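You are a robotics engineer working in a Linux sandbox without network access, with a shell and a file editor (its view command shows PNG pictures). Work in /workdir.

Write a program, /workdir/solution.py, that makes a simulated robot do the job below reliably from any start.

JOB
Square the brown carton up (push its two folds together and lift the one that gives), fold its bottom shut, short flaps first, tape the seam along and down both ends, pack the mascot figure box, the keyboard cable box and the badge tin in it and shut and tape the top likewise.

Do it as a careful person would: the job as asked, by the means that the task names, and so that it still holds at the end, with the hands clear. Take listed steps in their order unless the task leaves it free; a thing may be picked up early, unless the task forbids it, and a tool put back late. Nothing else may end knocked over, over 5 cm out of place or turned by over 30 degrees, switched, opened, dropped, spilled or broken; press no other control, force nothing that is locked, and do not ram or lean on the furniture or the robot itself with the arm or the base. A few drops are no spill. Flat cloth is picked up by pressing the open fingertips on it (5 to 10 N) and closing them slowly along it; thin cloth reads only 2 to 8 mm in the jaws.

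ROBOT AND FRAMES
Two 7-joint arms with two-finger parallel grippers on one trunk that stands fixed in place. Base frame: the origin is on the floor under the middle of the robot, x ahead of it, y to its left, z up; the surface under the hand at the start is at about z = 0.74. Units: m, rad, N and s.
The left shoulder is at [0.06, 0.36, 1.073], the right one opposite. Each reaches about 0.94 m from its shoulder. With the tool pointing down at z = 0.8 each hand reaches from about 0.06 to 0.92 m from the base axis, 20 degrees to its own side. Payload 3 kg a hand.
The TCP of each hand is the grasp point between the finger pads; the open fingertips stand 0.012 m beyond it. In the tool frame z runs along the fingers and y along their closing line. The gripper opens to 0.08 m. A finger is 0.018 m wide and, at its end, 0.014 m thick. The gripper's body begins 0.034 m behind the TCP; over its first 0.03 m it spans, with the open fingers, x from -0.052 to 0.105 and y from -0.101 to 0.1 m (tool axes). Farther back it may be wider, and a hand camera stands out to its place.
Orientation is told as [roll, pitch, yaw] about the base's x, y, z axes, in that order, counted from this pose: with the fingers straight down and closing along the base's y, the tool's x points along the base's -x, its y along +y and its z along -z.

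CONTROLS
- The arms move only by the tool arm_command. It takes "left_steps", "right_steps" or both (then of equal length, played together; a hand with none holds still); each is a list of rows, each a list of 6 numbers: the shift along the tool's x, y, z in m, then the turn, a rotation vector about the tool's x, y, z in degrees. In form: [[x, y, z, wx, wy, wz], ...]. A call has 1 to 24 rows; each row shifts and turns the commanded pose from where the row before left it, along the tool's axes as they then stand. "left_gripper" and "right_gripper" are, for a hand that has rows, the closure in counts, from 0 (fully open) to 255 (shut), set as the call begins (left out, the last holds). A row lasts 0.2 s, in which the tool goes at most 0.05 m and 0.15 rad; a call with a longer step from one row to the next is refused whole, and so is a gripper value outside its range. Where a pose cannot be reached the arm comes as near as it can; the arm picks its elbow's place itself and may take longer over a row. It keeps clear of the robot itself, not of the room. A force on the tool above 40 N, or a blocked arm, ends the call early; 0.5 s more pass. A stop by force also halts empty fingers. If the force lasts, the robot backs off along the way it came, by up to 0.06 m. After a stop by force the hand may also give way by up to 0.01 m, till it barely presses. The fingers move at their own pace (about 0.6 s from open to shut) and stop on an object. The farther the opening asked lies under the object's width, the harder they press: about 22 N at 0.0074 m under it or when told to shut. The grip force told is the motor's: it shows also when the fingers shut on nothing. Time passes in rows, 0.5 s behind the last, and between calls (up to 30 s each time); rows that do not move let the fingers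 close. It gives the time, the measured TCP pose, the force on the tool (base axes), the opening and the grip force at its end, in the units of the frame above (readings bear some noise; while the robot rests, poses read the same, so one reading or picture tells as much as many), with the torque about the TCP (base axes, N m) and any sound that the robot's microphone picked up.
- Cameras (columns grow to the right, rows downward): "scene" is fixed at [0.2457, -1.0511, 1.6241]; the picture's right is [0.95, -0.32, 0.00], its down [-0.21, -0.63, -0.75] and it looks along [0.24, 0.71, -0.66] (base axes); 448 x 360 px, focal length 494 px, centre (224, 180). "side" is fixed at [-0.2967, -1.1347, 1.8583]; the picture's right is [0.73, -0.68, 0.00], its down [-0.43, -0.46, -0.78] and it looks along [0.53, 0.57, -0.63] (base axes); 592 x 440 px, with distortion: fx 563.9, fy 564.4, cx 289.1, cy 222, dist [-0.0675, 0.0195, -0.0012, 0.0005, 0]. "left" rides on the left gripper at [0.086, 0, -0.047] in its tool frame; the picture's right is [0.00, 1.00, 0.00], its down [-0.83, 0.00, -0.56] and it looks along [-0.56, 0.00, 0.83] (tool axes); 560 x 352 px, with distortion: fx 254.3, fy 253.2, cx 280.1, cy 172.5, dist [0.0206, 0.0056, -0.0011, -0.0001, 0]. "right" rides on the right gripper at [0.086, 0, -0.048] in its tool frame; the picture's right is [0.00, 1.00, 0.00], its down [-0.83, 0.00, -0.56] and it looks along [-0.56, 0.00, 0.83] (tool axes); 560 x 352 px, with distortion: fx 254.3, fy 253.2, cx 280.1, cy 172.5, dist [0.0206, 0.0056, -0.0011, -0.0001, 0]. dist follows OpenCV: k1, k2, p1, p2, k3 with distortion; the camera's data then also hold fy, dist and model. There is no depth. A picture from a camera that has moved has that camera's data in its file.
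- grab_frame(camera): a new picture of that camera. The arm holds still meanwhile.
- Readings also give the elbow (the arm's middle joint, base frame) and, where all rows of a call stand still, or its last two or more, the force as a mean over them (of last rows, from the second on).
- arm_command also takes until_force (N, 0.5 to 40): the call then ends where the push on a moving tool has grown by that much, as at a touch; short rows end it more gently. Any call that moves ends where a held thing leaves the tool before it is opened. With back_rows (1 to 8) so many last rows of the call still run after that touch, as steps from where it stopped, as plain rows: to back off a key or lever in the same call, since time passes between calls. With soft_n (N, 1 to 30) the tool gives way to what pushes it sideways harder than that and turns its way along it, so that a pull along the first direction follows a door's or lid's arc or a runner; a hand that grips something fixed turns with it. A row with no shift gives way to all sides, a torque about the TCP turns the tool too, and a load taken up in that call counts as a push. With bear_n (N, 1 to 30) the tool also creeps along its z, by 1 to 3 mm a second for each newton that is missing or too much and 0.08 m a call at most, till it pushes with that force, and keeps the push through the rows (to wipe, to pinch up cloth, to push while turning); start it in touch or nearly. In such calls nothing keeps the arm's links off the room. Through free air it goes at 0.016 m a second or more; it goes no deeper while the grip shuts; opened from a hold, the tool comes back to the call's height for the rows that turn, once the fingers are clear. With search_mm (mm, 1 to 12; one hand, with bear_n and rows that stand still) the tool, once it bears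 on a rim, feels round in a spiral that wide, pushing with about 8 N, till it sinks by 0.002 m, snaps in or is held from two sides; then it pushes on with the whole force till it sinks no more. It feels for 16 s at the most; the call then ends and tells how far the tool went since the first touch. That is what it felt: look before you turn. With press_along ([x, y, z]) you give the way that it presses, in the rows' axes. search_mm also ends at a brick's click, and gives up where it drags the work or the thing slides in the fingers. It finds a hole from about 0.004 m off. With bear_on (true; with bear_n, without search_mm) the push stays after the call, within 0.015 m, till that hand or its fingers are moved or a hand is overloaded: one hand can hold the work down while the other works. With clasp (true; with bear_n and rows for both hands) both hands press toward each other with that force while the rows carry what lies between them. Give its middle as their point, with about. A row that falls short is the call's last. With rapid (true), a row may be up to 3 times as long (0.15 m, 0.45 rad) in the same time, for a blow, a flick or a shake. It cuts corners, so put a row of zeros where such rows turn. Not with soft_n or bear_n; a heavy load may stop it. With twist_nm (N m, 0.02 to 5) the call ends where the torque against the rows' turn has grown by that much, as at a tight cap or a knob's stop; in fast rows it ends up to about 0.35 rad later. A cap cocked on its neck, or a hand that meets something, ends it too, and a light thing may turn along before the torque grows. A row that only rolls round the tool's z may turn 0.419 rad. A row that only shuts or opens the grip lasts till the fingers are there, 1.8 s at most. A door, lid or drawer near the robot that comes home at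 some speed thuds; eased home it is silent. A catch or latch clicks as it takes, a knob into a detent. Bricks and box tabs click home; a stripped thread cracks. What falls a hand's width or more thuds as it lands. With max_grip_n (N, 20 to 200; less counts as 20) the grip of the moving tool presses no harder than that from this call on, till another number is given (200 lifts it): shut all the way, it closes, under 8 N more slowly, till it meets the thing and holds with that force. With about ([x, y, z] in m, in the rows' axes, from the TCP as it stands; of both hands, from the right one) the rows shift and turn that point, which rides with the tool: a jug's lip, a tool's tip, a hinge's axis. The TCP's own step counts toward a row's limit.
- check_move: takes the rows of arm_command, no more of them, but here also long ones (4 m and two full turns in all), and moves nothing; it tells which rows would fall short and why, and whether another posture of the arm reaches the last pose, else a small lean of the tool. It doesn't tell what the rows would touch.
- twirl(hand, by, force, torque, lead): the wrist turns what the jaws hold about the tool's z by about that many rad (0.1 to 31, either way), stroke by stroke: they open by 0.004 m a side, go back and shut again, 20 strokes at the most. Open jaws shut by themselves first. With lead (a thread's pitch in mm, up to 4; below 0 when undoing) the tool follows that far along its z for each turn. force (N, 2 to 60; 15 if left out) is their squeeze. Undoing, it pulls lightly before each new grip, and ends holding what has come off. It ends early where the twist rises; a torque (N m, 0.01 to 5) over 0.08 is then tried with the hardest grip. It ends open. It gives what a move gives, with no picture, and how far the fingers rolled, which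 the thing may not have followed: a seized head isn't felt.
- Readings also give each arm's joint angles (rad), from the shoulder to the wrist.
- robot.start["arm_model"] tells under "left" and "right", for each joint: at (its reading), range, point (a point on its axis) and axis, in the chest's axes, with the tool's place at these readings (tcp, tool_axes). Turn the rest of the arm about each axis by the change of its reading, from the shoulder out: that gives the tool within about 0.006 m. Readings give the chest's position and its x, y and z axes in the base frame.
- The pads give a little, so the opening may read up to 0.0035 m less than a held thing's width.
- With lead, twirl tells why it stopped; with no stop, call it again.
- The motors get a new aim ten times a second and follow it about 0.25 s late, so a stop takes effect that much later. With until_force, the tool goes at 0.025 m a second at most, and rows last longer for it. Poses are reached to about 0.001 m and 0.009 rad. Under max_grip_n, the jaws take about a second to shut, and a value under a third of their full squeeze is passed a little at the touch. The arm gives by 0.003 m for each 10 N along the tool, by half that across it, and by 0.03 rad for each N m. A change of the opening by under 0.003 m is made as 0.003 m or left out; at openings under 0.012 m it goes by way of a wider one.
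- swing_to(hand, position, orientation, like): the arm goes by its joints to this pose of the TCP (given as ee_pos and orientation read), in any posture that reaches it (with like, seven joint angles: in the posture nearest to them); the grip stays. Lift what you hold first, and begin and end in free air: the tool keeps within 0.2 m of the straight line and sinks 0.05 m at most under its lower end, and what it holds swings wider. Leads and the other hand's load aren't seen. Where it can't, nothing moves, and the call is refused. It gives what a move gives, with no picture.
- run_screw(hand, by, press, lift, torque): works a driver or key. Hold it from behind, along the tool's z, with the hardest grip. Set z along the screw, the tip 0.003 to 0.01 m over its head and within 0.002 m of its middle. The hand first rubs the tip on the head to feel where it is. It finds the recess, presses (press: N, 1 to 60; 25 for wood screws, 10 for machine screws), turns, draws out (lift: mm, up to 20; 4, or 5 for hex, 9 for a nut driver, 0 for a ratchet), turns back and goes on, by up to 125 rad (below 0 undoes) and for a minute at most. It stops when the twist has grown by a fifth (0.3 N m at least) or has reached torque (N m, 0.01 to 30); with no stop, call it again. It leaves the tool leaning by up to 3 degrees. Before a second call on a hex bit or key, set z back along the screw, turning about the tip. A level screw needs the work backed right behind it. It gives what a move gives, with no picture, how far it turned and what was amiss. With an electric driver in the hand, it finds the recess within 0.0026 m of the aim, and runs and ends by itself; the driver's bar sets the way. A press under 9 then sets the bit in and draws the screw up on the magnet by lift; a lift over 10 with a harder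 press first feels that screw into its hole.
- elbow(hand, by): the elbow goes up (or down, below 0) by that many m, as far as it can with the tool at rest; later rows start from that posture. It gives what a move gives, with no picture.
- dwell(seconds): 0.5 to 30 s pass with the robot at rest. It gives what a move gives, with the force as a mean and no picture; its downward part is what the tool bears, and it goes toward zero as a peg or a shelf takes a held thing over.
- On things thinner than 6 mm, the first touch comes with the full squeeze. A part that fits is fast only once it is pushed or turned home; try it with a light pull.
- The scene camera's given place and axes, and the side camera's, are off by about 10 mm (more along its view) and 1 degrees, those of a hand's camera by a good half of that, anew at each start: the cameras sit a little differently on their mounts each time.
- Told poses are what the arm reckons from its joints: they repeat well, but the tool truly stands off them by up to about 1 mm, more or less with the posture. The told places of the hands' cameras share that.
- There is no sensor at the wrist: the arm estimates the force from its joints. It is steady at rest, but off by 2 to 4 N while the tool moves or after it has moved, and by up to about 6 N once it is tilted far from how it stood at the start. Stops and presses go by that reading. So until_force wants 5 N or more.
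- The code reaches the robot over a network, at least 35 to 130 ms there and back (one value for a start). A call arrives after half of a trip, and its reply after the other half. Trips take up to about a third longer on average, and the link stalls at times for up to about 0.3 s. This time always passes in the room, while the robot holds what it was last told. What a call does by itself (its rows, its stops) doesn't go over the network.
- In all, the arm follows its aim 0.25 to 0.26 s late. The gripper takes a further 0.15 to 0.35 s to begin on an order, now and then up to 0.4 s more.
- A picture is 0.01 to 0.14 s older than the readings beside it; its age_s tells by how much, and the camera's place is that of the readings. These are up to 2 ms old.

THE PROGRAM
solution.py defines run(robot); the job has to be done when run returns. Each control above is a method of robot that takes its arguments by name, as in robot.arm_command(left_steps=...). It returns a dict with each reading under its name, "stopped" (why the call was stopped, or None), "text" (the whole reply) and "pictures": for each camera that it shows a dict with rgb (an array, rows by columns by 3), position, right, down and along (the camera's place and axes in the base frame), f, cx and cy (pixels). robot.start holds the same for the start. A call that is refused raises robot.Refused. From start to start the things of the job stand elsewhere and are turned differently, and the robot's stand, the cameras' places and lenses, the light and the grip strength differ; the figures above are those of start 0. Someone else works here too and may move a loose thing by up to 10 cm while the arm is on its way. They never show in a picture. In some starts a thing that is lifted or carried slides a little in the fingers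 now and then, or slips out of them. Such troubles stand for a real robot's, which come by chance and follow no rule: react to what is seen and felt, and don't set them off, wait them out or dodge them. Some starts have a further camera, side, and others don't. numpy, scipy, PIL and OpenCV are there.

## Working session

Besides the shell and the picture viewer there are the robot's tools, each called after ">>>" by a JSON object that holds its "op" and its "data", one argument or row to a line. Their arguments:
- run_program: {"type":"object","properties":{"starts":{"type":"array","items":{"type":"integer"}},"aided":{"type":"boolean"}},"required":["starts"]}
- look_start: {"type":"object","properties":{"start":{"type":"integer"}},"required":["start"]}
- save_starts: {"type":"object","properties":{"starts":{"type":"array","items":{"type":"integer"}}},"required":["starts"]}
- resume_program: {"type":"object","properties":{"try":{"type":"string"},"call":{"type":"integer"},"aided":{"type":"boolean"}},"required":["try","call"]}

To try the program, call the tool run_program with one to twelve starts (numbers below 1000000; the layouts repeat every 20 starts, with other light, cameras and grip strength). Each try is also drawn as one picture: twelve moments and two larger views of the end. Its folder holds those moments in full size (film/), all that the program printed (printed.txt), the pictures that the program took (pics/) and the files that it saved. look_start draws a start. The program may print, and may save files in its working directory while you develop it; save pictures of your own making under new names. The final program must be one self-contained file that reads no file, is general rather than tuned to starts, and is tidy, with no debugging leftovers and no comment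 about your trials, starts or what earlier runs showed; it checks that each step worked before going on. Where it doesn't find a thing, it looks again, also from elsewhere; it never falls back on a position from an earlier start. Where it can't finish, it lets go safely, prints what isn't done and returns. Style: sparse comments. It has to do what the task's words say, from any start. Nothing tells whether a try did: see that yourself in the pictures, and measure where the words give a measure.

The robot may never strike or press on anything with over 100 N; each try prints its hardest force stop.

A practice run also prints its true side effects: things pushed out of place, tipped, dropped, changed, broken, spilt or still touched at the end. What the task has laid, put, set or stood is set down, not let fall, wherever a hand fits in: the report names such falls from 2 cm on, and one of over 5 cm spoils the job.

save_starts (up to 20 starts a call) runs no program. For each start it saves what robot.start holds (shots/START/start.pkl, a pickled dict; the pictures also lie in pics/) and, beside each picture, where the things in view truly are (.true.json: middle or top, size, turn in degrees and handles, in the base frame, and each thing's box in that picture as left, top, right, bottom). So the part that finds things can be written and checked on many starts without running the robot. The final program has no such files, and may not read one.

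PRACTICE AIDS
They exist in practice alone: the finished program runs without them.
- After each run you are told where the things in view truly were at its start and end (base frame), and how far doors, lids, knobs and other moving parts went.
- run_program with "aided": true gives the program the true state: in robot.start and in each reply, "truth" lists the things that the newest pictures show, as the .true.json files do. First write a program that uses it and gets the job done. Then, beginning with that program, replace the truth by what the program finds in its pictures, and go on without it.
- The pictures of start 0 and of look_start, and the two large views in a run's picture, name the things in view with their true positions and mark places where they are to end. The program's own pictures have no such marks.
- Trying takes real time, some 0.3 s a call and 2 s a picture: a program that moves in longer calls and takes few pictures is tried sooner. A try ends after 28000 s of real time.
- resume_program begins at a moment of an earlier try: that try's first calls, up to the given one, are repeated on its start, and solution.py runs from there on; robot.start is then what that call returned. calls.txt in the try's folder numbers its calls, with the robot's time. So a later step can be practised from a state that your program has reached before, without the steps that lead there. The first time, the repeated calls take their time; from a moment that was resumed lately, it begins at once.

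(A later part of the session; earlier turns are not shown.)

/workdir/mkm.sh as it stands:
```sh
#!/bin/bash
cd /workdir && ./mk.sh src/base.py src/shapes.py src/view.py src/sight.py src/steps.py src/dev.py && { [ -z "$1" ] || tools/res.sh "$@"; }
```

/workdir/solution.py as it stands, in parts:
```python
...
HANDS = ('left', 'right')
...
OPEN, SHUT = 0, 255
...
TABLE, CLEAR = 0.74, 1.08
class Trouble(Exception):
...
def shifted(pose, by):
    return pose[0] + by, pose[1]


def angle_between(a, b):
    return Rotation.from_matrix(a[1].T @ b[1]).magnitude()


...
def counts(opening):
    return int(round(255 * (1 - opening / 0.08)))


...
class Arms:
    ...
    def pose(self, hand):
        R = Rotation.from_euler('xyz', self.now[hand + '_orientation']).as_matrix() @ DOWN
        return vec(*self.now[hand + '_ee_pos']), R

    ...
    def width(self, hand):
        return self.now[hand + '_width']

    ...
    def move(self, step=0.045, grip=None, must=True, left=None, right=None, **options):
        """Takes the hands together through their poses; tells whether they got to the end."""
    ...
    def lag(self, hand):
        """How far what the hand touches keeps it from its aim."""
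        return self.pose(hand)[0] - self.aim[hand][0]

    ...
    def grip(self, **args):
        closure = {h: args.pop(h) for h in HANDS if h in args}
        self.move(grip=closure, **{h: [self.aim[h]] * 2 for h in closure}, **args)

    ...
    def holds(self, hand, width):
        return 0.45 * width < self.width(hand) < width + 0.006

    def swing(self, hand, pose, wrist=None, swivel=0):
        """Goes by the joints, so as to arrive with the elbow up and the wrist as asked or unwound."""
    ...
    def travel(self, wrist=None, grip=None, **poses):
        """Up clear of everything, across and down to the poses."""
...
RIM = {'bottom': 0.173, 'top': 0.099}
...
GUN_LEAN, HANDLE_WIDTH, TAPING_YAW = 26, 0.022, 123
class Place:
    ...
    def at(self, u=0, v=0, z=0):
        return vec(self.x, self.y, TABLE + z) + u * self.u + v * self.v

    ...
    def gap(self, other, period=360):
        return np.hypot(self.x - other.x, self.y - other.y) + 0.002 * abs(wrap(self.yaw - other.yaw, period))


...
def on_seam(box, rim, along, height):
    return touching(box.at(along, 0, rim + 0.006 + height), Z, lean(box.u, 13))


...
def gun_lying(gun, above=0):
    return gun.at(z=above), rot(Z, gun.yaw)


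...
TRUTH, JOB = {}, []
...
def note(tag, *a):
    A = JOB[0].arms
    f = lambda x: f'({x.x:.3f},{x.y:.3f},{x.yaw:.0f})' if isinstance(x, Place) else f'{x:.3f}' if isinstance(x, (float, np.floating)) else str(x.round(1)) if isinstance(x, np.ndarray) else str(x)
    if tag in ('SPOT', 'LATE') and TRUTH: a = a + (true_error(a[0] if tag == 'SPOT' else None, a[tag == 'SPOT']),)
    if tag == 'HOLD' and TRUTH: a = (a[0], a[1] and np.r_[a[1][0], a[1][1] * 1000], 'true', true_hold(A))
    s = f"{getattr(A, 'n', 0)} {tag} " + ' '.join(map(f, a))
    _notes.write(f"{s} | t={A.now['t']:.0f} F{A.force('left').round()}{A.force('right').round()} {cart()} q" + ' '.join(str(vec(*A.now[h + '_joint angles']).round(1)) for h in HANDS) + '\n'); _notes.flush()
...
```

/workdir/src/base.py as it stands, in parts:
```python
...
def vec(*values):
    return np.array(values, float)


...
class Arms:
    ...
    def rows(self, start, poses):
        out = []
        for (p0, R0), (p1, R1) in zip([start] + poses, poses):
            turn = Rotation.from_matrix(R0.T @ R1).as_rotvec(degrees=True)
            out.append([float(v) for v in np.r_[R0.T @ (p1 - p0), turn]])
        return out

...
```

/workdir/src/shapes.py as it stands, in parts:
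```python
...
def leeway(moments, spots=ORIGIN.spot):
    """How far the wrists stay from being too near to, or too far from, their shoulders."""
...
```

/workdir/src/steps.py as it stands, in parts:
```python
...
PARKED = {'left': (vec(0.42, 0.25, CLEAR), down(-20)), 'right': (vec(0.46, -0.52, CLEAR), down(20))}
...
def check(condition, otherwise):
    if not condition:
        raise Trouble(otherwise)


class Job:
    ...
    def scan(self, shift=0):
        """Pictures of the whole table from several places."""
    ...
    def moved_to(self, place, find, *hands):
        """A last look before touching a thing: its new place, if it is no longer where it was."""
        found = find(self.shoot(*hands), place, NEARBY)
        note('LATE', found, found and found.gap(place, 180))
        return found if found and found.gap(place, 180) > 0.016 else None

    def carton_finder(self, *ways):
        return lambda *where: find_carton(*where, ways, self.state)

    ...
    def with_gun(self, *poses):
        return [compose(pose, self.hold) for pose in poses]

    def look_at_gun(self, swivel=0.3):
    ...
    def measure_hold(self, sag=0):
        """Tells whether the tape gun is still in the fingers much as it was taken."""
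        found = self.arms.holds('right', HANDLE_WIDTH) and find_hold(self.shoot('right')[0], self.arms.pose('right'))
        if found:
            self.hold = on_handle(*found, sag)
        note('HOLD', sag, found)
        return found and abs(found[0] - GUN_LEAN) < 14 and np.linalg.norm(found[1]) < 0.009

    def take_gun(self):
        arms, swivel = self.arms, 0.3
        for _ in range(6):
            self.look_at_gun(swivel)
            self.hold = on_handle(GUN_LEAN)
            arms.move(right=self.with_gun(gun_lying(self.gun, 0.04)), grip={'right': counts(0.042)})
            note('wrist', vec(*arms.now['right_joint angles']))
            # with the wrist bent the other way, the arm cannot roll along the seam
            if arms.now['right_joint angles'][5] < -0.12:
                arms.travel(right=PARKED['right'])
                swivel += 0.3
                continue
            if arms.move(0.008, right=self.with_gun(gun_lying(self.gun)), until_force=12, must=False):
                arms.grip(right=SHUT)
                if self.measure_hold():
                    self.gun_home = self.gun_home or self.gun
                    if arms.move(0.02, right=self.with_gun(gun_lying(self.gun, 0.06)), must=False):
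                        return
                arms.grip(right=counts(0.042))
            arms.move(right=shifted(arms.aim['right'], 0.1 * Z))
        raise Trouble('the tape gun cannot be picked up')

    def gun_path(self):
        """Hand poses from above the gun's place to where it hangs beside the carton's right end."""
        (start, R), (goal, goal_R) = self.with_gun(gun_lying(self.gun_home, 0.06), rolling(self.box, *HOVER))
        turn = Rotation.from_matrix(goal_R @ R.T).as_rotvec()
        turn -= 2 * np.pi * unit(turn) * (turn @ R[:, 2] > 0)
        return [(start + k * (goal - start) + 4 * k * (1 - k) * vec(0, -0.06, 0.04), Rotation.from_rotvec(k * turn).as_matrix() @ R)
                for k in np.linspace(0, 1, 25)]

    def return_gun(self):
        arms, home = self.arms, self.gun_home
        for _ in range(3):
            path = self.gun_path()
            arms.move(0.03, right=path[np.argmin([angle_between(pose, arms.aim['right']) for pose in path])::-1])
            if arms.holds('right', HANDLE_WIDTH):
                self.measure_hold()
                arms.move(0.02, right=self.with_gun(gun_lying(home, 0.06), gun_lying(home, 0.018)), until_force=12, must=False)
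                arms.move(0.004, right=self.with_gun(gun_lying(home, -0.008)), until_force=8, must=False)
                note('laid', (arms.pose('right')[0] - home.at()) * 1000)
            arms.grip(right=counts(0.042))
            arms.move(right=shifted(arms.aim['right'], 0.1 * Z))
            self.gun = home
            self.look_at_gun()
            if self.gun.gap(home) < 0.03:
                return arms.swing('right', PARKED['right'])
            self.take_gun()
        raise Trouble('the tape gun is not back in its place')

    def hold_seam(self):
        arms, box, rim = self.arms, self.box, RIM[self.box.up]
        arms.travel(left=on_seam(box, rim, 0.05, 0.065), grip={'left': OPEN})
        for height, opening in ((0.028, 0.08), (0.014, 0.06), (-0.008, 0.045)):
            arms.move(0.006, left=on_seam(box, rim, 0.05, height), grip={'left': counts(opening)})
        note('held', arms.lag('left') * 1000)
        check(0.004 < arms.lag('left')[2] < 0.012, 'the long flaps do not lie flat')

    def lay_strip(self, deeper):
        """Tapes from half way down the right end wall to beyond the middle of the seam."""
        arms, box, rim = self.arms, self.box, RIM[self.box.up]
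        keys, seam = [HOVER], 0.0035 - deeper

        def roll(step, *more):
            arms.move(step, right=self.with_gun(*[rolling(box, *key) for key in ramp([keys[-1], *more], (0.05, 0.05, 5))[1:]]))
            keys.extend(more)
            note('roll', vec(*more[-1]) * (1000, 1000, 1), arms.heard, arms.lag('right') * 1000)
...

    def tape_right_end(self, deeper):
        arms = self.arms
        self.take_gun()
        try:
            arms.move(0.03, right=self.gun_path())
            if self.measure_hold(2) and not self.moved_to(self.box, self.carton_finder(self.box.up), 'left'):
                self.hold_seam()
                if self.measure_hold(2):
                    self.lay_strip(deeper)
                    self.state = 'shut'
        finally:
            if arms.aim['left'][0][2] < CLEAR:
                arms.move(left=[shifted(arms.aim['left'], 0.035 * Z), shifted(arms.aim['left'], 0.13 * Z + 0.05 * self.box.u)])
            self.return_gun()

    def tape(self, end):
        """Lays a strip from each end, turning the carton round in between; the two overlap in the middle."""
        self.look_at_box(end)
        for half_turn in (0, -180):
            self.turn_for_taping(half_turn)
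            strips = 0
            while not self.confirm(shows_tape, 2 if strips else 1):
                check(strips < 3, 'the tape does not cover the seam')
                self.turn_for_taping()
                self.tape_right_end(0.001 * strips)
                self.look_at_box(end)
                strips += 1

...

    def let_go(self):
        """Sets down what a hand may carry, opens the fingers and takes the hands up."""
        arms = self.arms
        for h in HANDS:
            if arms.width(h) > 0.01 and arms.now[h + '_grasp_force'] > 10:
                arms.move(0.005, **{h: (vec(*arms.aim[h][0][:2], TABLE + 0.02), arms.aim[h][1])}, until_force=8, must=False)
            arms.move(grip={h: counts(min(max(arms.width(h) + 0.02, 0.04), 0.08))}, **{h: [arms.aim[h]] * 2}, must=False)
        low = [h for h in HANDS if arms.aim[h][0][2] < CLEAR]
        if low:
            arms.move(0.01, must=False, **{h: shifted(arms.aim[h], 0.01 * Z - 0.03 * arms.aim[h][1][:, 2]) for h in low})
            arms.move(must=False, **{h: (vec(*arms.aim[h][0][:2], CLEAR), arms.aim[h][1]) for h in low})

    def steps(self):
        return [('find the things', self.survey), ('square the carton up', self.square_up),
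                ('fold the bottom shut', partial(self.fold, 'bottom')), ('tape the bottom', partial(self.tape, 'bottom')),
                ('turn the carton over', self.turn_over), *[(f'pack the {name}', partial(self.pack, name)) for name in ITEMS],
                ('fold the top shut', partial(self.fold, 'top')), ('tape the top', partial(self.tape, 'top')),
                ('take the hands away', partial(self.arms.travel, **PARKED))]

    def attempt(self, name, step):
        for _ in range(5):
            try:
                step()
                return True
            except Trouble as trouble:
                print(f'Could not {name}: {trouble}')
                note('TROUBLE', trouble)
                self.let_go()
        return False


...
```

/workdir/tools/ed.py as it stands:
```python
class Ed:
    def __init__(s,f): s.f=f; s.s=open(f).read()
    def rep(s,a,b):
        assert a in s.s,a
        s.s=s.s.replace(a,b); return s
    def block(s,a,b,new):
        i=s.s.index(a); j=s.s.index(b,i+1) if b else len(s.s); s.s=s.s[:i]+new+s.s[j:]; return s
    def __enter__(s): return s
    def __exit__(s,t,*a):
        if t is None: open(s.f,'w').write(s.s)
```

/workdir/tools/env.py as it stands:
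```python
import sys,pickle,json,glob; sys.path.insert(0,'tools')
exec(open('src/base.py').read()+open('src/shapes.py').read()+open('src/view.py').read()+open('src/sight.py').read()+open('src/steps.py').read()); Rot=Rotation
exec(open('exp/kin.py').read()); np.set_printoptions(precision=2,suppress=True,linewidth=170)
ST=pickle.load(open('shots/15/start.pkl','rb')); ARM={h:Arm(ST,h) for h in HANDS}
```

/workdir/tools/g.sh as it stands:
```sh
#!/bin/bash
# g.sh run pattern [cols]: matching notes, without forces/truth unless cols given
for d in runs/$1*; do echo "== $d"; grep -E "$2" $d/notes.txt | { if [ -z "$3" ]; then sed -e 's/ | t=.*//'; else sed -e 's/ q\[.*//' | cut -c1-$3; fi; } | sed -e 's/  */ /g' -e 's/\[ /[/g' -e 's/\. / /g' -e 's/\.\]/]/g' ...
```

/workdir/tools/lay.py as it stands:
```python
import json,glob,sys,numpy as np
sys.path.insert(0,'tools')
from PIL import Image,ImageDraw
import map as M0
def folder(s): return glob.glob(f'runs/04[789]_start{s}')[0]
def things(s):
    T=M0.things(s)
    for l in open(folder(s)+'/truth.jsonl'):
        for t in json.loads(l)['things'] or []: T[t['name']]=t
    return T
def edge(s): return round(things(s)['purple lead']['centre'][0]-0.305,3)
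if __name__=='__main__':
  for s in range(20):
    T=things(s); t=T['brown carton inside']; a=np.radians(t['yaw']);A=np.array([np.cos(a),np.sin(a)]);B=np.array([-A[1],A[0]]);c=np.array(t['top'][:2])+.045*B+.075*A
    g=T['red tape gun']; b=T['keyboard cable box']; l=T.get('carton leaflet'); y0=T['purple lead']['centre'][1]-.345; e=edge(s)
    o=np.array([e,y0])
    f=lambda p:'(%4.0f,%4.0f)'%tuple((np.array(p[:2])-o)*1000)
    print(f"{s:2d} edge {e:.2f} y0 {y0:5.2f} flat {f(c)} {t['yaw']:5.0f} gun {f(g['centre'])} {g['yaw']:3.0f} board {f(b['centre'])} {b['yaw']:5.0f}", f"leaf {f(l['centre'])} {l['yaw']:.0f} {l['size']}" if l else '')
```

View /workdir/runs/076_start43/film.png

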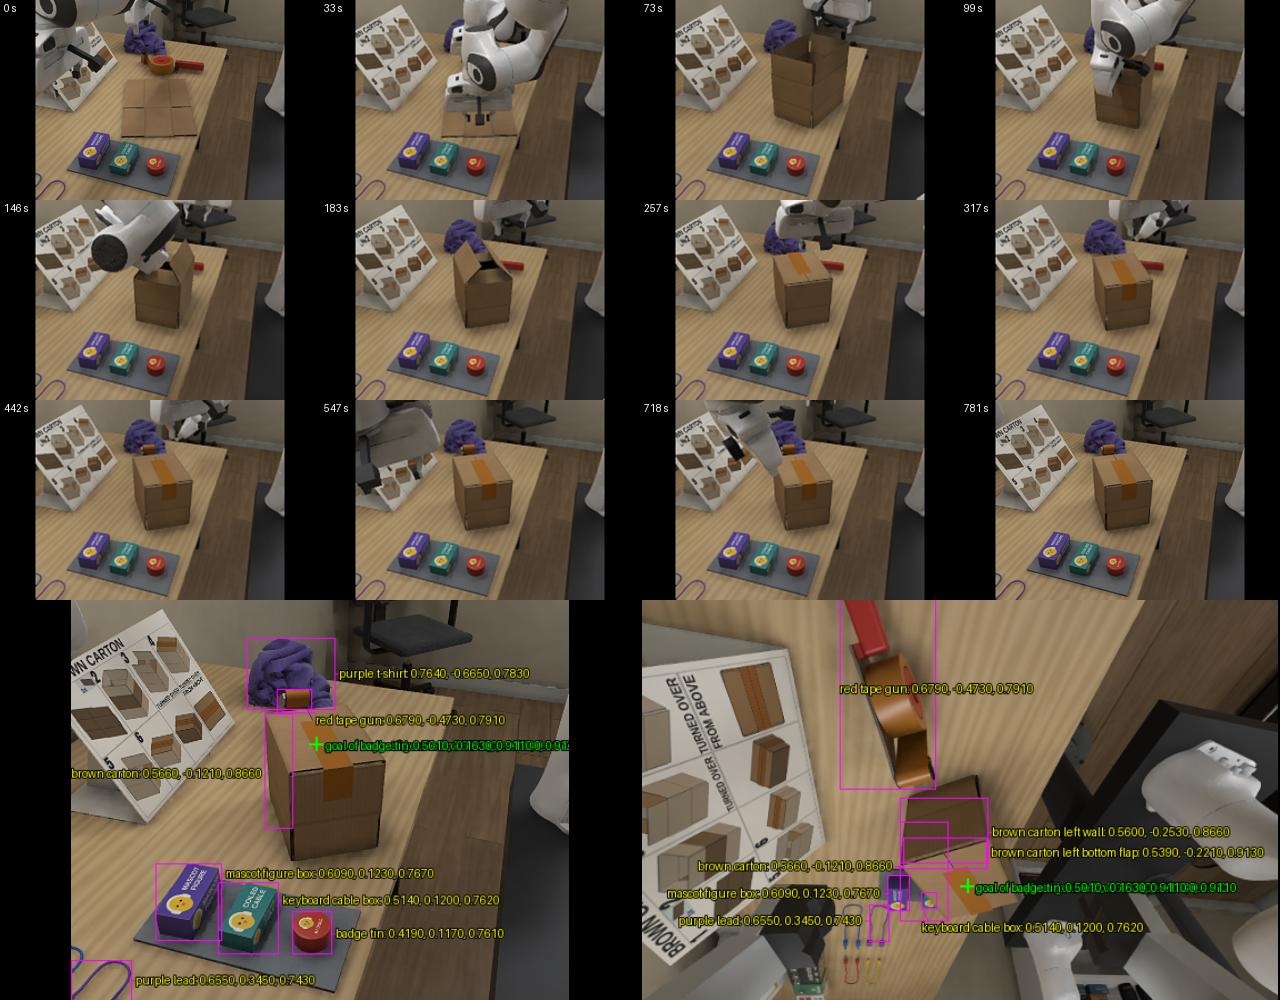

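```bash
cd /workdir && cat tools/penv.py | cut -c1-200; grep -n grab_frame runs/076_start43/calls.txt | awk -F'[ :]' '$2>218 && $2<262' | cut -c1-60 | head -20; python3 - <<'P'
from PIL import Image
import glob,json
fs=sorted(glob.glob('runs/076_start43/pics/*.png'),key=lambda f:int(f.split('/')[-1].split('_')[0]))
print([f.split('/')[-1][:-4] for f in fs[40:64]])
last=None
for l in open('runs/076_start51/truth.jsonl'):
    d=json.loads(l)
    for t in d['things'] or []:
        if t['name']=='keyboard cable box' and d['k']>340:
            x=(t['centre'],t.get('yaw'),t.get('tilt'))
            if x!=last: print(d['k'],*x); last=x
P
tools/g.sh 076_start51 "SPOT key|drag|picked|STOP.*row [2-9]" 200 | tail -12 | cut -c1-190
```

```text
import sys,os,pickle,time; sys.path.insert(0,'tools')
from data import *
def note(*a): pass
for f in ('base','shapes','view','sight'):
    if os.path.exists(f'src/{f}.py'): exec(compile(open(f'src/{f}.py').read(),f'src/{f}.py','exec'))
np.set_printoptions(precision=2,suppress=True,linewidth=170)
def survey_run(s): return Run(os.path.basename(glob.glob(f'runs/04[789]_start{s}')[0]))
def raw_views(R,ks): return [View(R.cam(k),R.picture(k),getattr(R,"widths",{}).get(k,.08)) for k in ks]
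import lay
def P(t): return Place(*t['centre'][:2],t['yaw'])
def true_layout(s):
    T=lay.things(s); t=T['brown carton inside']; l=T.get('carton leaflet')
    return dict(flat=Place(*t['top'][:2],t['yaw']).moved(.075,.045),gun=P(T['red tape gun']),tray=P(T['keyboard cable box']),foot=l and P(l).moved(0,-.0965),edge=lay.edge(s),**{n:P(T[n]) for n in ITEM
def mounted_views(R,ks,e=None):
    e=e or pickle.load(open(R.d+'/mount.pkl','rb')); V=raw_views(R,ks)
    for v in V: v.eye,v.axes=v.mounted(e[v.hand])
    return V
NOTES=[]
def note(*a): NOTES.append(a)
class Data(Run):
    def __init__(s,name):
        Run.__init__(s,name); V=raw_views(s,sorted(s.files)[:10]); f=s.d+'/mount.pkl'
        if not os.path.exists(f): pickle.dump(mount_errors(V),open(f,'wb'))
        s.e=pickle.load(open(f,'rb')); s.tt={h:table_tint([v for v in V if v.hand==h]) for h in HANDS}
    def views(s,ks):
        V=raw_views(s,ks)
        for v in V: v.correct(s.e[v.hand],s.tt[v.hand])
        return V
def err(p,t,per=360):
    if t is None or p is None: return 'n/a'
    d=p.at()-t.at(); return f'{d@t.u*1000:4.1f},{d@t.v*1000:4.1f},{wrap(p.yaw-t.yaw,per):4.1f}'
def draw(v,lines,faces):
    im=v.rgb.copy(); i,p=stations(lines,.004); P=points_on(lines,i,p); q=np.round(v.project(P[v.sees(P,faces)])).astype(int); im[q[:,1],q[:,0]]=(0,255,255); return im
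def draw(v,lines,faces,pad=25,scale=2):
    i,p=stations(lines,.006); P=points_on(lines,i,p); s=v.sees(P,faces); P=P[s]; q=v.project(P)
    _,e,f=v.edges_near(P,directions(lines)[i][s],2); good=f&(np.linalg.norm(e-q,axis=1)<1.5)
    im=cv2.resize(v.rgb,None,fx=scale,fy=scale,interpolation=cv2.INTER_CUBIC); Q=np.round((q+.5)*scale-.5).astype(int)
    for (x,y),g in zip(Q,good): im[y:y+2,x:x+2]=(0,255,255) if g else (255,0,255)
    lo=np.maximum(Q.min(0)-pad,0); hi=Q.max(0)+pad; return im[lo[1]:hi[1],lo[0]:hi[0]]
223:223 354.5 s grab_frame
225:225 355.6 s grab_frame
230:230 363.8 s grab_frame
231:231 363.9 s grab_frame
233:233 366.1 s grab_frame
234:234 366.2 s grab_frame
236:236 368.3 s grab_frame
237:237 368.4 s grab_frame
239:239 370.6 s grab_frame
240:240 370.7 s grab_frame
242:242 372.6 s grab_frame
243:243 372.7 s grab_frame
248:248 380.9 s grab_frame
253:253 390.1 s grab_frame
254:254 390.2 s grab_frame
256:256 392.5 s grab_frame
257:257 392.6 s grab_frame
259:259 394.7 s grab_frame
260:260 394.8 s grab_frame
['195_right', '210_left', '211_right', '225_left', '226_right', '232_right', '236_right', '240_right', '241_left', '248_right', '259_right', '261_right', '266_left', '267_right', '269_left', '270_right', '272_left', '273_right', '275_left', '276_right', '278_left', '279_right', '285_right', '290_left']
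345 [0.602, 0.173, 0.762] -96.0 0
361 [0.692, 0.252, 0.77] -163.0 83
417 [0.691, 0.251, 0.77] -162.0 83
354 SPOT keyboard cable box (0.601,0.173,84) err 0,1,0.4 | t=559 F[2 -1 -0][1 0 0] C[0.456, -0.081, 0.792] 88.0 90 backB=90 backT=-1 backW=90 frontB=90 frontT=0 leftB=90 leftT=0 leftW=90 rig
354 drag 0.012 (0.597,0.169,0) 0.012 | t=559 F[2 -1 -0][1 0 0] C[0.456, -0.081, 0.792] 88.0 90 backB=90 backT=-1 backW=90 frontB=90 frontT=0 leftB=90 leftT=0 leftW=90 rightB=90 rightT=-0 rig
360 STOP stopped in row 8 (left hand): the held thing left the tool; the commanded pose is now the measured one [] | t=570 F[1 -0 -1][1 -1 1] C[0.456, -0.081, 0.792] 88.0 90 backB=90 backT=-
360 picked keyboard cable box 0.039 | t=570 F[1 -0 -1][1 -1 1] C[0.456, -0.081, 0.792] 88.0 90 backB=90 backT=-1 backW=90 frontB=90 frontT=0 leftB=90 leftT=0 leftW=90 rightB=90 rightT=-0 rig
378 SPOT keyboard cable box (0.714,0.295,109) err 34,-35,-88.0 | t=593 F[0 -1 -1][0 -0 -0] C[0.456, -0.081, 0.792] 88.0 90 backB=90 backT=-1 backW=90 frontB=90 frontT=0 leftB=90 leftT=0 left
382 SPOT keyboard cable box (0.694,0.247,17) err 1,-5,-0.5 | t=597 F[-0 -1 0][1 0 -2] C[0.456, -0.081, 0.792] 88.0 90 backB=90 backT=-1 backW=90 frontB=90 frontT=0 leftB=90 leftT=0 leftW=90 
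386 SPOT keyboard cable box (0.692,0.248,18) err -2,-4,0.8 | t=602 F[0 -0 -2][0 0 -1] C[0.456, -0.081, 0.792] 88.0 90 backB=90 backT=-1 backW=90 frontB=90 frontT=0 leftB=90 leftT=0 leftW=90 
386 drag 0.006 (0.710,0.251,0) 0.008 | t=602 F[0 -0 -2][0 0 -1] C[0.456, -0.081, 0.792] 88.0 90 backB=90 backT=-1 backW=90 frontB=90 frontT=0 leftB=90 leftT=0 leftW=90 rightB=90 rightT=-0 ri
393 STOP None ['left hand out of reach, approached as far as the arm canrow 7 (row 7: the arm is stretched; short by 0.045 m and 0.0 rad)'] | t=614 F[1 -1 -0][2 0 -1] C[0.456, -0.081, 0.792]
428 SPOT keyboard cable box (0.691,0.247,18) err -1,-4,-0.1 | t=651 F[-1 -1 -1][0 0 1] C[0.456, -0.081, 0.792] 88.0 90 backB=90 backT=-1 backW=90 frontB=90 frontT=0 leftB=90 leftT=0 leftW=90
428 drag 0.006 (0.710,0.247,0) 0.008 | t=651 F[-1 -1 -1][0 0 1] C[0.456, -0.081, 0.792] 88.0 90 backB=90 backT=-1 backW=90 frontB=90 frontT=0 leftB=90 leftT=0 leftW=90 rightB=90 rightT=-0 ri
435 STOP None ['left hand out of reach, approached as far as the arm canrow 6 (row 6: the arm is stretched; short by 0.003 m and 0.0 rad)'] | t=663 F[2 -1 0][0 -0 -0] C[0.456, -0.081, 0.792]
```

```bash
cd /workdir && grep -E "^(38[6-9]|39[0-9]|43[0-5]) " runs/076_start51/calls.txt | cut -c1-200 | head -30; grep -E "^(386|38[7-9]|39[0-3]|43[0-5]) " runs/076_start51/notes.txt | sed -e 's/ | t=.* q/ q/' | cut -c1-260; python3 - <<'P'
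exec(open('tools/emu.py').read())
for l in open('runs/076_start51/rows.jsonl'):
    r=json.loads(l)
    if 386<=r[0]<=393:
        p,R,_=ARM['left'].fk(vec(*r[4]['left'])); print(r[0],r[1],{k:(len(v) if isinstance(v,list) else v) for k,v in r[2].items()},p,R[:,2],vec(*r[4]['left']), leeway([{'left':(p,R)}]))
P
```

```text
386 602.1 s grab_frame
387 605.2 s arm_command
388 605.2 s grab_frame
389 606.8 s arm_command
390 608.8 s arm_command
391 610.3 s arm_command
392 611.7 s arm_command
393 613.8 s arm_command
394 615.0 s arm_command
395 615.9 s arm_command
396 616.7 s arm_command
397 617.6 s arm_command
398 618.5 s arm_command
399 619.4 s arm_command
430 654.4 s grab_frame
431 655.8 s arm_command
432 657.7 s arm_command
433 659.5 s arm_command
434 661.0 s arm_command
435 663.2 s arm_command
386 share teal 0.697 q[ 0.2  0.2  0.   1.9 -0.2  0.9 -2.6] [ 0.1 -0.5 -0.   2.5  0.3  1.3 -0.4]
386 share teal 0.668 q[ 0.2  0.2  0.   1.9 -0.2  0.9 -2.6] [ 0.1 -0.5 -0.   2.5  0.3  1.3 -0.4]
386 SPOT keyboard cable box (0.692,0.248,18) err -2,-4,0.8 q[ 0.2  0.2  0.   1.9 -0.2  0.9 -2.6] [ 0.1 -0.5 -0.   2.5  0.3  1.3 -0.4]
386 drag 0.006 (0.710,0.251,0) 0.008 q[ 0.2  0.2  0.   1.9 -0.2  0.9 -2.6] [ 0.1 -0.5 -0.   2.5  0.3  1.3 -0.4]
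388 share teal 0.447 q[ 0.1  1.   0.   0.9  0.2  1.6 -2.8] [ 0.1 -0.5 -0.   2.5  0.3  1.3 -0.4]
388 share teal 0.456 q[ 0.1  1.   0.   0.9  0.2  1.6 -2.8] [ 0.1 -0.5 -0.   2.5  0.3  1.3 -0.4]
388 share teal 0.533 q[ 0.1  1.   0.   0.9  0.2  1.6 -2.8] [ 0.1 -0.5 -0.   2.5  0.3  1.3 -0.4]
388 share teal 0.656 q[ 0.1  1.   0.   0.9  0.2  1.6 -2.8] [ 0.1 -0.5 -0.   2.5  0.3  1.3 -0.4]
388 LATE (0.687,0.254,15) 0.014 err -5,3,-2.4 q[ 0.1  1.   0.   0.9  0.2  1.6 -2.8] [ 0.1 -0.5 -0.   2.5  0.3  1.3 -0.4]
393 STOP None ['left hand out of reach, approached as far as the arm canrow 7 (row 7: the arm is stretched; short by 0.045 m and 0.0 rad)'] q[ 0.   1.1  0.1  0.5  0.2  2.1 -2.7] [ 0.1 -0.5 -0.   2.5  0.3  1.3 -0.4]
393 TROUBLE left hand out of reach, approached as far as the arm can q[ 0.   1.1  0.1  0.5  0.2  2.1 -2.7] [ 0.1 -0.5 -0.   2.5  0.3  1.3 -0.4]
430 share teal 0.429 q[ 0.1  1.   0.   1.   0.2  1.6 -2.8] [ 0.1 -0.5 -0.   2.4  0.3  1.3 -0.4]
430 share teal 0.457 q[ 0.1  1.   0.   1.   0.2  1.6 -2.8] [ 0.1 -0.5 -0.   2.4  0.3  1.3 -0.4]
430 share teal 0.535 q[ 0.1  1.   0.   1.   0.2  1.6 -2.8] [ 0.1 -0.5 -0.   2.4  0.3  1.3 -0.4]
430 share teal 0.653 q[ 0.1  1.   0.   1.   0.2  1.6 -2.8] [ 0.1 -0.5 -0.   2.4  0.3  1.3 -0.4]
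430 LATE (0.686,0.253,15) 0.014 err -4,4,-2.7 q[ 0.1  1.   0.   1.   0.2  1.6 -2.8] [ 0.1 -0.5 -0.   2.4  0.3  1.3 -0.4]
435 STOP None ['left hand out of reach, approached as far as the arm canrow 6 (row 6: the arm is stretched; short by 0.003 m and 0.0 rad)'] q[ 0.1  1.1  0.1  0.4  0.2  2.1 -2.7] [ 0.1 -0.5 -0.   2.4  0.3  1.3 -0.4]
435 TROUBLE left hand out of reach, approached as far as the arm can q[ 0.1  1.1  0.1  0.4  0.2  2.1 -2.7] [ 0.1 -0.5 -0.   2.4  0.3  1.3 -0.4]
387 arm_command {'left_steps': 10} [0.73 0.26 0.86] [-0.49 -0.16 -0.86] [ 0.07  1.05  0.03  0.95  0.18  1.65 -2.77] [0.]
389 arm_command {'left_steps': 2} [0.73 0.26 0.8 ] [-0.49 -0.16 -0.86] [ 0.07  1.15  0.04  0.92  0.16  1.59 -2.78] [-0.]
390 arm_command {'left_steps': 5, 'until_force': 12} [0.73 0.26 0.77] [-0.49 -0.16 -0.86] [ 0.07  1.22  0.04  0.88  0.16  1.56 -2.79] [-0.]
391 arm_command {'left_steps': 2, 'left_gripper': 255} [0.73 0.26 0.77] [-0.49 -0.16 -0.86] [ 0.07  1.22  0.04  0.88  0.16  1.56 -2.79] [-0.]
392 arm_command {'left_steps': 2, 'left_gripper': 26} [0.73 0.26 0.77] [-0.49 -0.16 -0.86] [ 0.07  1.22  0.04  0.87  0.16  1.56 -2.79] [-0.]
393 arm_command {'left_steps': 7} [0.73 0.26 1.04] [-0.49 -0.16 -0.86] [ 0.05  1.05  0.08  0.49  0.16  2.1  -2.68] [-0.02]
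```

```bash
cd /workdir && python3 - <<'P'
from PIL import Image
import glob,json
fs=sorted(glob.glob('runs/076_start43/pics/*.png'),key=lambda f:int(f.split('/')[-1].split('_')[0]))
d={f.split('/')[-1][:-4]:f for f in fs}
ks=['259_right','261_right','267_right','273_right']
o=Image.new('RGB',(1120,704))
for i,k in enumerate(ks): o.paste(Image.open(d[k]),(560*(i%2),352*(i//2)))
o.save('v/a.png')
P
```

```text
(no output)
```

View /workdir/v/a.png

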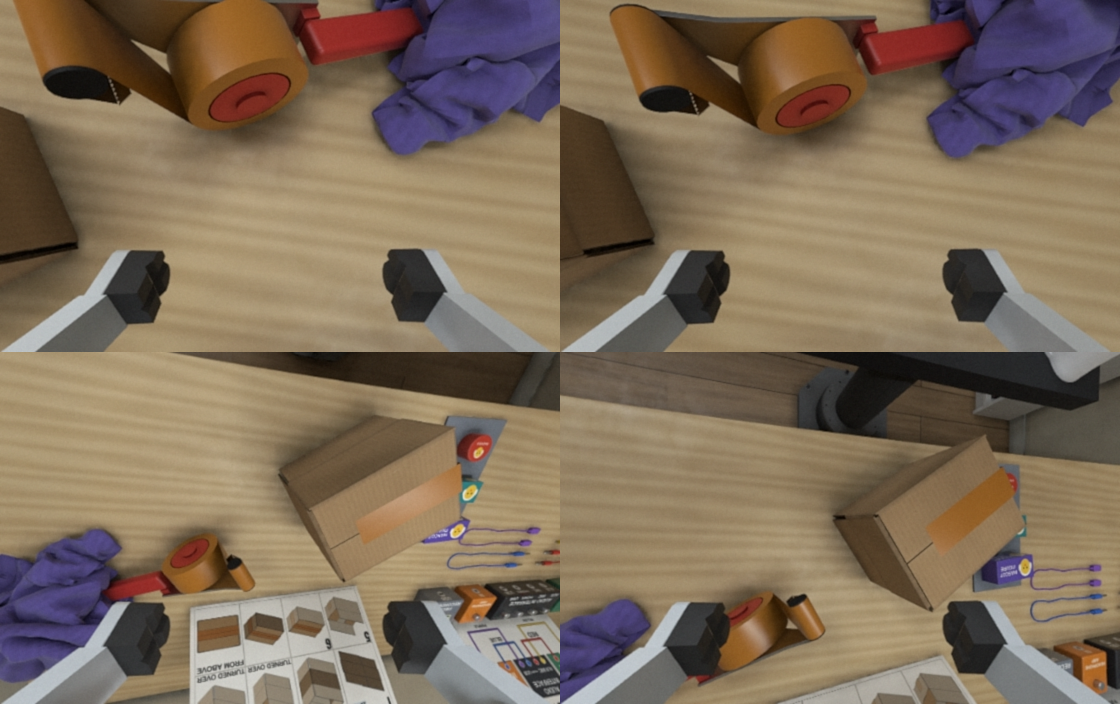

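```bash
cd /workdir && python3 - <<'P'
import sys; sys.path.insert(0,'tools')
from ed import Ed
with Ed('src/steps.py') as e:
    e.block("    def return_gun(self):","    def lay_strip(",'''    def return_gun(self):
        arms, home = self.arms, self.gun_home
        for _ in range(4):
            path = self.gun_path()
            way = path[np.argmin([angle_between(pose, arms.aim['right']) for pose in path])::-1]
            if arms.holds('right', HANDLE_WIDTH) and arms.move(0.03, right=way, must=False):
                self.measure_hold()
                arms.move(0.02, right=self.with_gun(gun_lying(home, 0.06), gun_lying(home, 0.018)), until_force=12, must=False)
                arms.move(0.004, right=self.with_gun(gun_lying(home, -0.008)), until_force=8, must=False)
                note('laid', (arms.pose('right')[0] - home.at()) * 1000)
            self.let_go('right')
            self.gun = home
            self.look_at_gun()
            if self.gun.gap(home) < 0.03:
                return arms.swing('right', PARKED['right'])
            self.take_gun()
        raise Trouble('the tape gun is not back in its place')

    def hold_seam(self):
        """Presses the long flaps down with the left hand, unless the carton is no longer where it was."""
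        arms, box, rim = self.arms, self.box, RIM[self.box.up]
        arms.travel(left=on_seam(box, rim, 0.05, 0.065), grip={'left': OPEN})
        if self.moved_to(box, self.carton_finder(box.up), 'right'):
            return False
        for height, opening in ((0.028, 0.08), (0.014, 0.06), (-0.008, 0.045)):
            arms.move(0.006, left=on_seam(box, rim, 0.05, height), grip={'left': counts(opening)})
        note('held', arms.lag('left') * 1000)
        check(0.004 < arms.lag('left')[2] < 0.012, 'the long flaps do not lie flat')
        return True

''')
    e.block("    def tape_right_end(","    def tape(self",'''    def tape_right_end(self, deeper):
        arms = self.arms
        if not self.hold_seam():
            return
        self.take_gun()
        try:
            arms.move(0.03, right=self.gun_path())
            if self.measure_hold(2) and arms.lag('left')[2] > 0.004:
                self.lay_strip(deeper)
                self.state = 'shut'
        finally:
            if arms.aim['left'][0][2] < CLEAR:
                arms.move(left=[shifted(arms.aim['left'], 0.035 * Z), shifted(arms.aim['left'], 0.13 * Z + 0.05 * self.box.u)])
            self.return_gun()

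''')
    e.rep("check(strips < 3, 'the tape does not cover the seam')","check(strips < 4, 'the tape does not cover the seam')")
    e.rep("self.tape_right_end(0.001 * strips)","self.tape_right_end(0.0007 * strips)")
    e.block("    def let_go(self):","    def steps(self):",'''    def let_go(self, *hands):
        """Sets down what a hand may carry, opens the fingers and takes the hand up."""
        arms = self.arms
        for h in hands:
            if arms.width(h) > 0.01 and arms.now[h + '_grasp_force'] > 10:
                arms.move(0.005, **{h: (vec(*arms.aim[h][0][:2], TABLE + 0.02), arms.aim[h][1])}, until_force=8, must=False)
            arms.move(grip={h: counts(min(max(arms.width(h) + 0.02, 0.04), 0.08))}, **{h: [arms.aim[h]] * 2}, must=False)
        low = [h for h in hands if arms.aim[h][0][2] < CLEAR]
        if low:
            arms.move(0.01, must=False, **{h: shifted(arms.aim[h], 0.01 * Z - 0.03 * arms.aim[h][1][:, 2]) for h in low})
            arms.move(must=False, **{h: (vec(*arms.aim[h][0][:2], CLEAR), arms.aim[h][1]) for h in low})

''')
    e.rep("                self.let_go()\n","                self.let_go(*HANDS)\n")
    e.rep('''            self.let_go('right')
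            self.gun = home''','''            arms.grip(right=counts(0.042))
            arms.move(right=shifted(arms.aim['right'], 0.1 * Z))
            self.gun = home''')
P
cat > exp/drop.py <<'P'
# fault injection: opens the right hand after so many rows of carrying the gun, then looks and ends
GUNS = {0:(.535,-.525),1:(.616,-.411),2:(.434,-.409),3:(.556,-.464),5:(.47,-.485),6:(.609,-.524),8:(.513,-.494),10:(.56,-.375),12:(.43,-.527),13:(.547,-.426),16:(.484,-.36),18:(.529,-.403),4:(.43,-.448),7:(.525,-.541),9:(.526,-.525),11:(.566,-.414),14:(.616,-.475),15:(.43,-.49),17:(.554,-.497),19:(.533,-.457)}
DROPS = dict(zip((0,1,2,3,5,6,8,10,12,13,16,18),(9,14,19,24,28,34,44,52,60,68,76,84)))
class Enough(Exception): pass
_c2 = Arms.call; ROWS = [None]; DONE = []
def dropping(self, name, **args):
    if name == 'arm_command' and 'right_steps' in args and ROWS[0] is not None and not DONE:
        n = len(args['right_steps'])
        if n >= ROWS[0]:
            args['right_steps'] = args['right_steps'][:max(1, ROWS[0])]; args.pop('left_steps', None); DONE.append(1)
            _c2(self, name, **args); still = [[0.] * 6] * 4
            _c2(self, name, right_steps=still, right_gripper=counts(.03)); o = dict(_c2(self, name, right_steps=still, right_gripper=255))
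            note('DROPPED', self.pose('right')[0] * 1000); o['stopped'] = 'the held thing left the tool'; return o
        ROWS[0] -= n
    return _c2(self, name, **args)
Arms.call = dropping
_mh = Job.measure_hold
def mh(self, sag=0):
    if ROWS[0] is None:
        g = self.gun; lay = min(GUNS, key=lambda k: np.hypot(GUNS[k][0] - g.x, GUNS[k][1] - g.y)); ROWS[0] = DROPS.get(lay, 30); print('layout', lay, 'rows', ROWS[0])
    return _mh(self, sag)
Job.measure_hold = mh
if 'FULL' not in globals():
    _lg = Job.look_at_gun
    def lg(self, *a):
        if DONE:
            self.arms.travel(right=PARKED['right']); self.scan(); raise Enough
        return _lg(self, *a)
    Job.look_at_gun = lg
    _run = run
    def run(robot):
        try: _run(robot)
        except Enough: t = TRUTH['red tape gun']; print('GUN', t)
P
./mkm.sh && cat exp/drop.py >> solution.py && python3 -c "import ast;ast.parse(open('/workdir/solution.py').read())"
```

```text
(no output)
```

>>> {"op": "run_program", "data": {
  "starts": [20,21,22,23,25,26,28,30,32,33,36,38],
  "aided": true
}}

```text
start 20: the program ran to its end; ended at 266 s after 187 calls; force stops 0; side effects: none; picture: runs/077_start20/film.png
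truly, at the start (base frame, m): brown carton middle [0.515, -0.175, 0.742], turned -90.0 degrees; mascot figure box middle [0.445, 0.006, 0.767], turned 174.0 degrees; brown carton inside top [0.47, -0.175, 0.818], turned -90.0 degrees; keyboard cable box middle [0.461, 0.1, 0.762], turned 170.0 degrees; badge tin middle [0.477, 0.194, 0.761], turned 170.0 degrees; brown carton back bottom flap middle [0.426, -0.325, 0.751], turned to 0.0 degrees (shut 90.0, open 0.0); brown carton back wall middle [0.515, -0.325, 0.751], turned to 178.0 degrees (shut 90.0, open 0.0); brown carton right wall middle [0.515, -0.355, 0.744], turned to 2.0 degrees (shut 90.0, open 0.0); brown carton back top flap middle [0.604, -0.325, 0.751], turned to 0.0 degrees (shut 90.0, open 0.0); brown carton front bottom flap middle [0.426, -0.175, 0.742], turned to 0.0 degrees (shut 90.0, open 0.0); red tape gun middle [0.535, -0.525, 0.769], turned 10.0 degrees; brown carton left bottom flap middle [0.43, -0.145, 0.748], turned to 0.0 degrees (shut 90.0, open 0.0); brown carton left wall middle [0.515, -0.145, 0.748], turned to 2.0 degrees (shut 90.0, open 0.0); brown carton front top flap middle [0.604, -0.175, 0.742], turned to 0.0 degrees (shut 90.0, open 0.0); brown carton left top flap middle [0.6, -0.145, 0.748], turned to 0.0 degrees (shut 90.0, open 0.0); purple lead middle [0.655, 0.295, 0.743]
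truly, at the end (base frame, m): brown carton middle [0.438, -0.283, 0.866], turned -57.0 degrees; mascot figure box middle [0.445, 0.006, 0.767], turned 174.0 degrees; keyboard cable box middle [0.461, 0.1, 0.762], turned 170.0 degrees; badge tin middle [0.477, 0.194, 0.761], turned 170.0 degrees; brown carton right bottom flap middle [0.54, -0.299, 0.915], turned to 87.1 degrees (shut 90.0, open 0.0); brown carton right wall middle [0.561, -0.331, 0.866], turned to 89.9 degrees (shut 90.0, open 0.0); brown carton front bottom flap middle [0.463, -0.267, 0.94], turned to 52.4 degrees (shut 90.0, open 0.0); brown carton back bottom flap middle [0.542, -0.216, 0.94], turned to 52.3 degrees (shut 90.0, open 0.0); red tape gun middle [0.574, -0.605, 0.769], turned 55.0 degrees; purple lead middle [0.655, 0.295, 0.743]; brown carton right top flap middle [0.561, -0.331, 0.782], turned to 0.0 degrees (shut 90.0, open 0.0); purple plug middle [0.634, 0.434, 0.745], turned 0.0 degrees; blue lead middle [0.734, 0.295, 0.743]; brown carton left bottom flap middle [0.465, -0.184, 0.915], turned to 87.1 degrees (shut 90.0, open 0.0); brown carton back wall middle [0.567, -0.2, 0.866], turned to 90.1 degrees (shut 90.0, open 0.0); purple plug middle [0.676, 0.434, 0.745], turned 0.0 degrees
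truly, parts that move: brown carton back bottom flap turns from 90 (shut) to 0 (open) degrees: 0 at the start, 0 to 90.3 on the way, 52.3 at the end; brown carton back wall turns from 90 (shut) to 0 (open) degrees: 178 at the start, 45 to 178 on the way, 90.1 at the end; brown carton right wall turns from 90 (shut) to 0 (open) degrees: 2 at the start, 2 to 135 on the way, 89.9 at the end; brown carton back top flap turns from 90 (shut) to 0 (open) degrees: 0 at the start, 0 to 0.9 on the way, 0.9 at the end; brown carton front bottom flap turns from 90 (shut) to 0 (open) degrees: 0 at the start, -2.1 to 90.3 on the way, 52.4 at the end; brown carton left bottom flap turns from 90 (shut) to 0 (open) degrees: 0 at the start, 0 to 122.9 on the way, 87.1 at the end; brown carton left wall turns from 90 (shut) to 0 (open) degrees: 2 at the start, 2 to 135 on the way, 89.9 at the end; brown carton front top flap turns from 90 (shut) to 0 (open) degrees: 0 at the start, 0 to 1.2 on the way, 0.9 at the end
layout 0 rows 9
GUN {'name': 'red tape gun', 'centre': [0.574, -0.605, 0.769], 'size': [0.307, 0.125, 0.058], 'yaw': 55.0, 'tilt': 0, 'foot_top_z': [0.74, 0.798], 'handles': [[0.536, -0.692, 0.769]], 'k': 187}

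start 21: the program ran to its end; ended at 245 s after 165 calls; force stops 0; side effects: none; picture: runs/077_start21/film.png
truly, at the start (base frame, m): brown carton middle [0.544, -0.041, 0.742], turned -106.0 degrees; mascot figure box middle [0.609, 0.194, 0.767], turned 95.0 degrees; brown carton inside top [0.501, -0.029, 0.818], turned -106.0 degrees; keyboard cable box middle [0.704, 0.196, 0.762], turned 91.0 degrees; badge tin middle [0.799, 0.199, 0.761], turned 91.0 degrees; brown carton back top flap middle [0.588, -0.209, 0.751], turned to 0.0 degrees (shut 90.0, open 0.0); brown carton right top flap middle [0.576, -0.237, 0.744], turned to -0.0 degrees (shut 90.0, open 0.0); brown carton back wall middle [0.503, -0.185, 0.751], turned to 178.0 degrees (shut 90.0, open 0.0); brown carton right wall middle [0.494, -0.214, 0.744], turned to 2.0 degrees (shut 90.0, open 0.0); prize board middle [0.704, 0.196, 0.743], turned 91.0 degrees; brown carton front top flap middle [0.629, -0.065, 0.742], turned to 0.0 degrees (shut 90.0, open 0.0); brown carton back bottom flap middle [0.417, -0.161, 0.751], turned to 0.0 degrees (shut 90.0, open 0.0); brown carton left top flap middle [0.634, -0.035, 0.748], turned to 0.0 degrees (shut 90.0, open 0.0); brown carton right bottom flap middle [0.413, -0.191, 0.744], turned to -0.0 degrees (shut 90.0, open 0.0); red tape gun middle [0.617, -0.411, 0.769], turned 13.0 degrees; purple lead middle [0.705, 0.395, 0.743]
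truly, at the end (base frame, m): brown carton middle [0.474, -0.17, 0.866], turned -57.0 degrees; mascot figure box middle [0.609, 0.194, 0.767], turned 95.0 degrees; brown carton inside top [0.538, -0.128, 0.911], turned -57.0 degrees; keyboard cable box middle [0.704, 0.196, 0.762], turned 91.0 degrees; badge tin middle [0.799, 0.199, 0.761], turned 91.0 degrees; red tape gun middle [0.624, -0.407, 0.769], turned 13.0 degrees; brown carton right bottom flap middle [0.575, -0.186, 0.915], turned to 87.1 degrees (shut 90.0, open 0.0); brown carton right wall middle [0.596, -0.218, 0.866], turned to 89.9 degrees (shut 90.0, open 0.0); prize board middle [0.704, 0.196, 0.743], turned 91.0 degrees; purple lead middle [0.705, 0.395, 0.743]; brown carton left bottom flap middle [0.501, -0.07, 0.915], turned to 87.1 degrees (shut 90.0, open 0.0); purple t-shirt middle [0.813, -0.611, 0.784], its own corners (two of the hem, then the upper outer ends) [[0.805, -0.518, 0.743], [0.831, -0.622, 0.742], [0.684, -0.531, 0.752], [0.872, -0.543, 0.741]], the middle of its top edge [0.781, -0.722, 0.745], 12% lying open; brown carton front bottom flap middle [0.499, -0.154, 0.941], turned to 52.2 degrees (shut 90.0, open 0.0); brown carton left wall middle [0.48, -0.038, 0.866], turned to 89.9 degrees (shut 90.0, open 0.0); brown carton back bottom flap middle [0.577, -0.103, 0.94], turned to 52.4 degrees (shut 90.0, open 0.0)
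truly, parts that move: brown carton back top flap turns from 90 (shut) to 0 (open) degrees: 0 at the start, 0 to 1.5 on the way, 0.8 at the end; brown carton right top flap turns from 90 (shut) to 0 (open) degrees: -0 at the start, -0 to -0 on the way, -0 at the end; brown carton back wall turns from 90 (shut) to 0 (open) degrees: 178 at the start, 45 to 178 on the way, 90.1 at the end; brown carton right wall turns from 90 (shut) to 0 (open) degrees: 2 at the start, 2 to 135 on the way, 89.9 at the end; brown carton front top flap turns from 90 (shut) to 0 (open) degrees: 0 at the start, 0 to 1.2 on the way, 1.1 at the end; brown carton back bottom flap turns from 90 (shut) to 0 (open) degrees: 0 at the start, 0 to 90.3 on the way, 52.4 at the end; brown carton left top flap turns from 90 (shut) to 0 (open) degrees: 0 at the start, 0 to 0 on the way, 0 at the end; brown carton right bottom flap turns from 90 (shut) to 0 (open) degrees: -0 at the start, -0 to 122.6 on the way, 87.1 at the end
layout 1 rows 14
GUN {'name': 'red tape gun', 'centre': [0.624, -0.407, 0.769], 'size': [0.307, 0.125, 0.058], 'yaw': 13.0, 'tilt': 0, 'foot_top_z': [0.74, 0.798], 'handles': [[0.537, -0.446, 0.769]], 'k': 165}

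start 22: the program ran to its end; ended at 345 s after 228 calls; force stops 0; side effects: none; picture: runs/077_start22/film.png
truly, at the start (base frame, m): brown carton middle [0.415, -0.075, 0.742], turned -90.0 degrees; mascot figure box middle [0.322, 0.142, 0.767], turned 88.0 degrees; brown carton inside top [0.37, -0.075, 0.818], turned -90.0 degrees; keyboard cable box middle [0.416, 0.132, 0.762], turned 84.0 degrees; badge tin middle [0.51, 0.122, 0.761], turned 84.0 degrees; brown carton back top flap middle [0.504, -0.225, 0.751], turned to 0.0 degrees (shut 90.0, open 0.0); brown carton back wall middle [0.415, -0.225, 0.751], turned to 178.0 degrees (shut 90.0, open 0.0); brown carton right wall middle [0.415, -0.255, 0.744], turned to 2.0 degrees (shut 90.0, open 0.0); brown carton front top flap middle [0.504, -0.075, 0.742], turned to 0.0 degrees (shut 90.0, open 0.0); brown carton left top flap middle [0.5, -0.045, 0.748], turned to 0.0 degrees (shut 90.0, open 0.0); red tape gun middle [0.434, -0.409, 0.769], turned 17.0 degrees; brown carton back bottom flap middle [0.326, -0.225, 0.751], turned to 0.0 degrees (shut 90.0, open 0.0); brown carton left wall middle [0.415, -0.045, 0.748], turned to 2.0 degrees (shut 90.0, open 0.0); brown carton right bottom flap middle [0.33, -0.255, 0.744], turned to -0.0 degrees (shut 90.0, open 0.0); carton leaflet middle [0.787, -0.148, 0.873], turned -80.0 degrees; brown carton front bottom flap middle [0.326, -0.075, 0.742], turned to 0.0 degrees (shut 90.0, open 0.0)
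truly, at the end (base frame, m): brown carton middle [0.436, -0.188, 0.866], turned -58.0 degrees; mascot figure box middle [0.322, 0.142, 0.767], turned 88.0 degrees; brown carton inside top [0.501, -0.147, 0.911], turned -58.0 degrees; keyboard cable box middle [0.416, 0.132, 0.762], turned 84.0 degrees; badge tin middle [0.51, 0.122, 0.761], turned 84.0 degrees; purple t-shirt middle [0.663, -0.611, 0.784], its own corners (two of the hem, then the upper outer ends) [[0.655, -0.518, 0.743], [0.681, -0.622, 0.742], [0.534, -0.531, 0.752], [0.722, -0.543, 0.741]], the middle of its top edge [0.631, -0.722, 0.745], 12% lying open; brown carton right bottom flap middle [0.538, -0.205, 0.915], turned to 87.1 degrees (shut 90.0, open 0.0); brown carton right wall middle [0.558, -0.237, 0.866], turned to 89.9 degrees (shut 90.0, open 0.0); red tape gun middle [0.488, -0.401, 0.769], turned 18.0 degrees; purple lead middle [0.555, 0.395, 0.743]; blue lead middle [0.634, 0.395, 0.743]; field recorder middle [0.78, 0.285, 0.77], turned -90.0 degrees; brown carton front bottom flap middle [0.462, -0.171, 0.94], turned to 52.3 degrees (shut 90.0, open 0.0); headphone amp middle [0.78, 0.415, 0.777], turned -90.0 degrees
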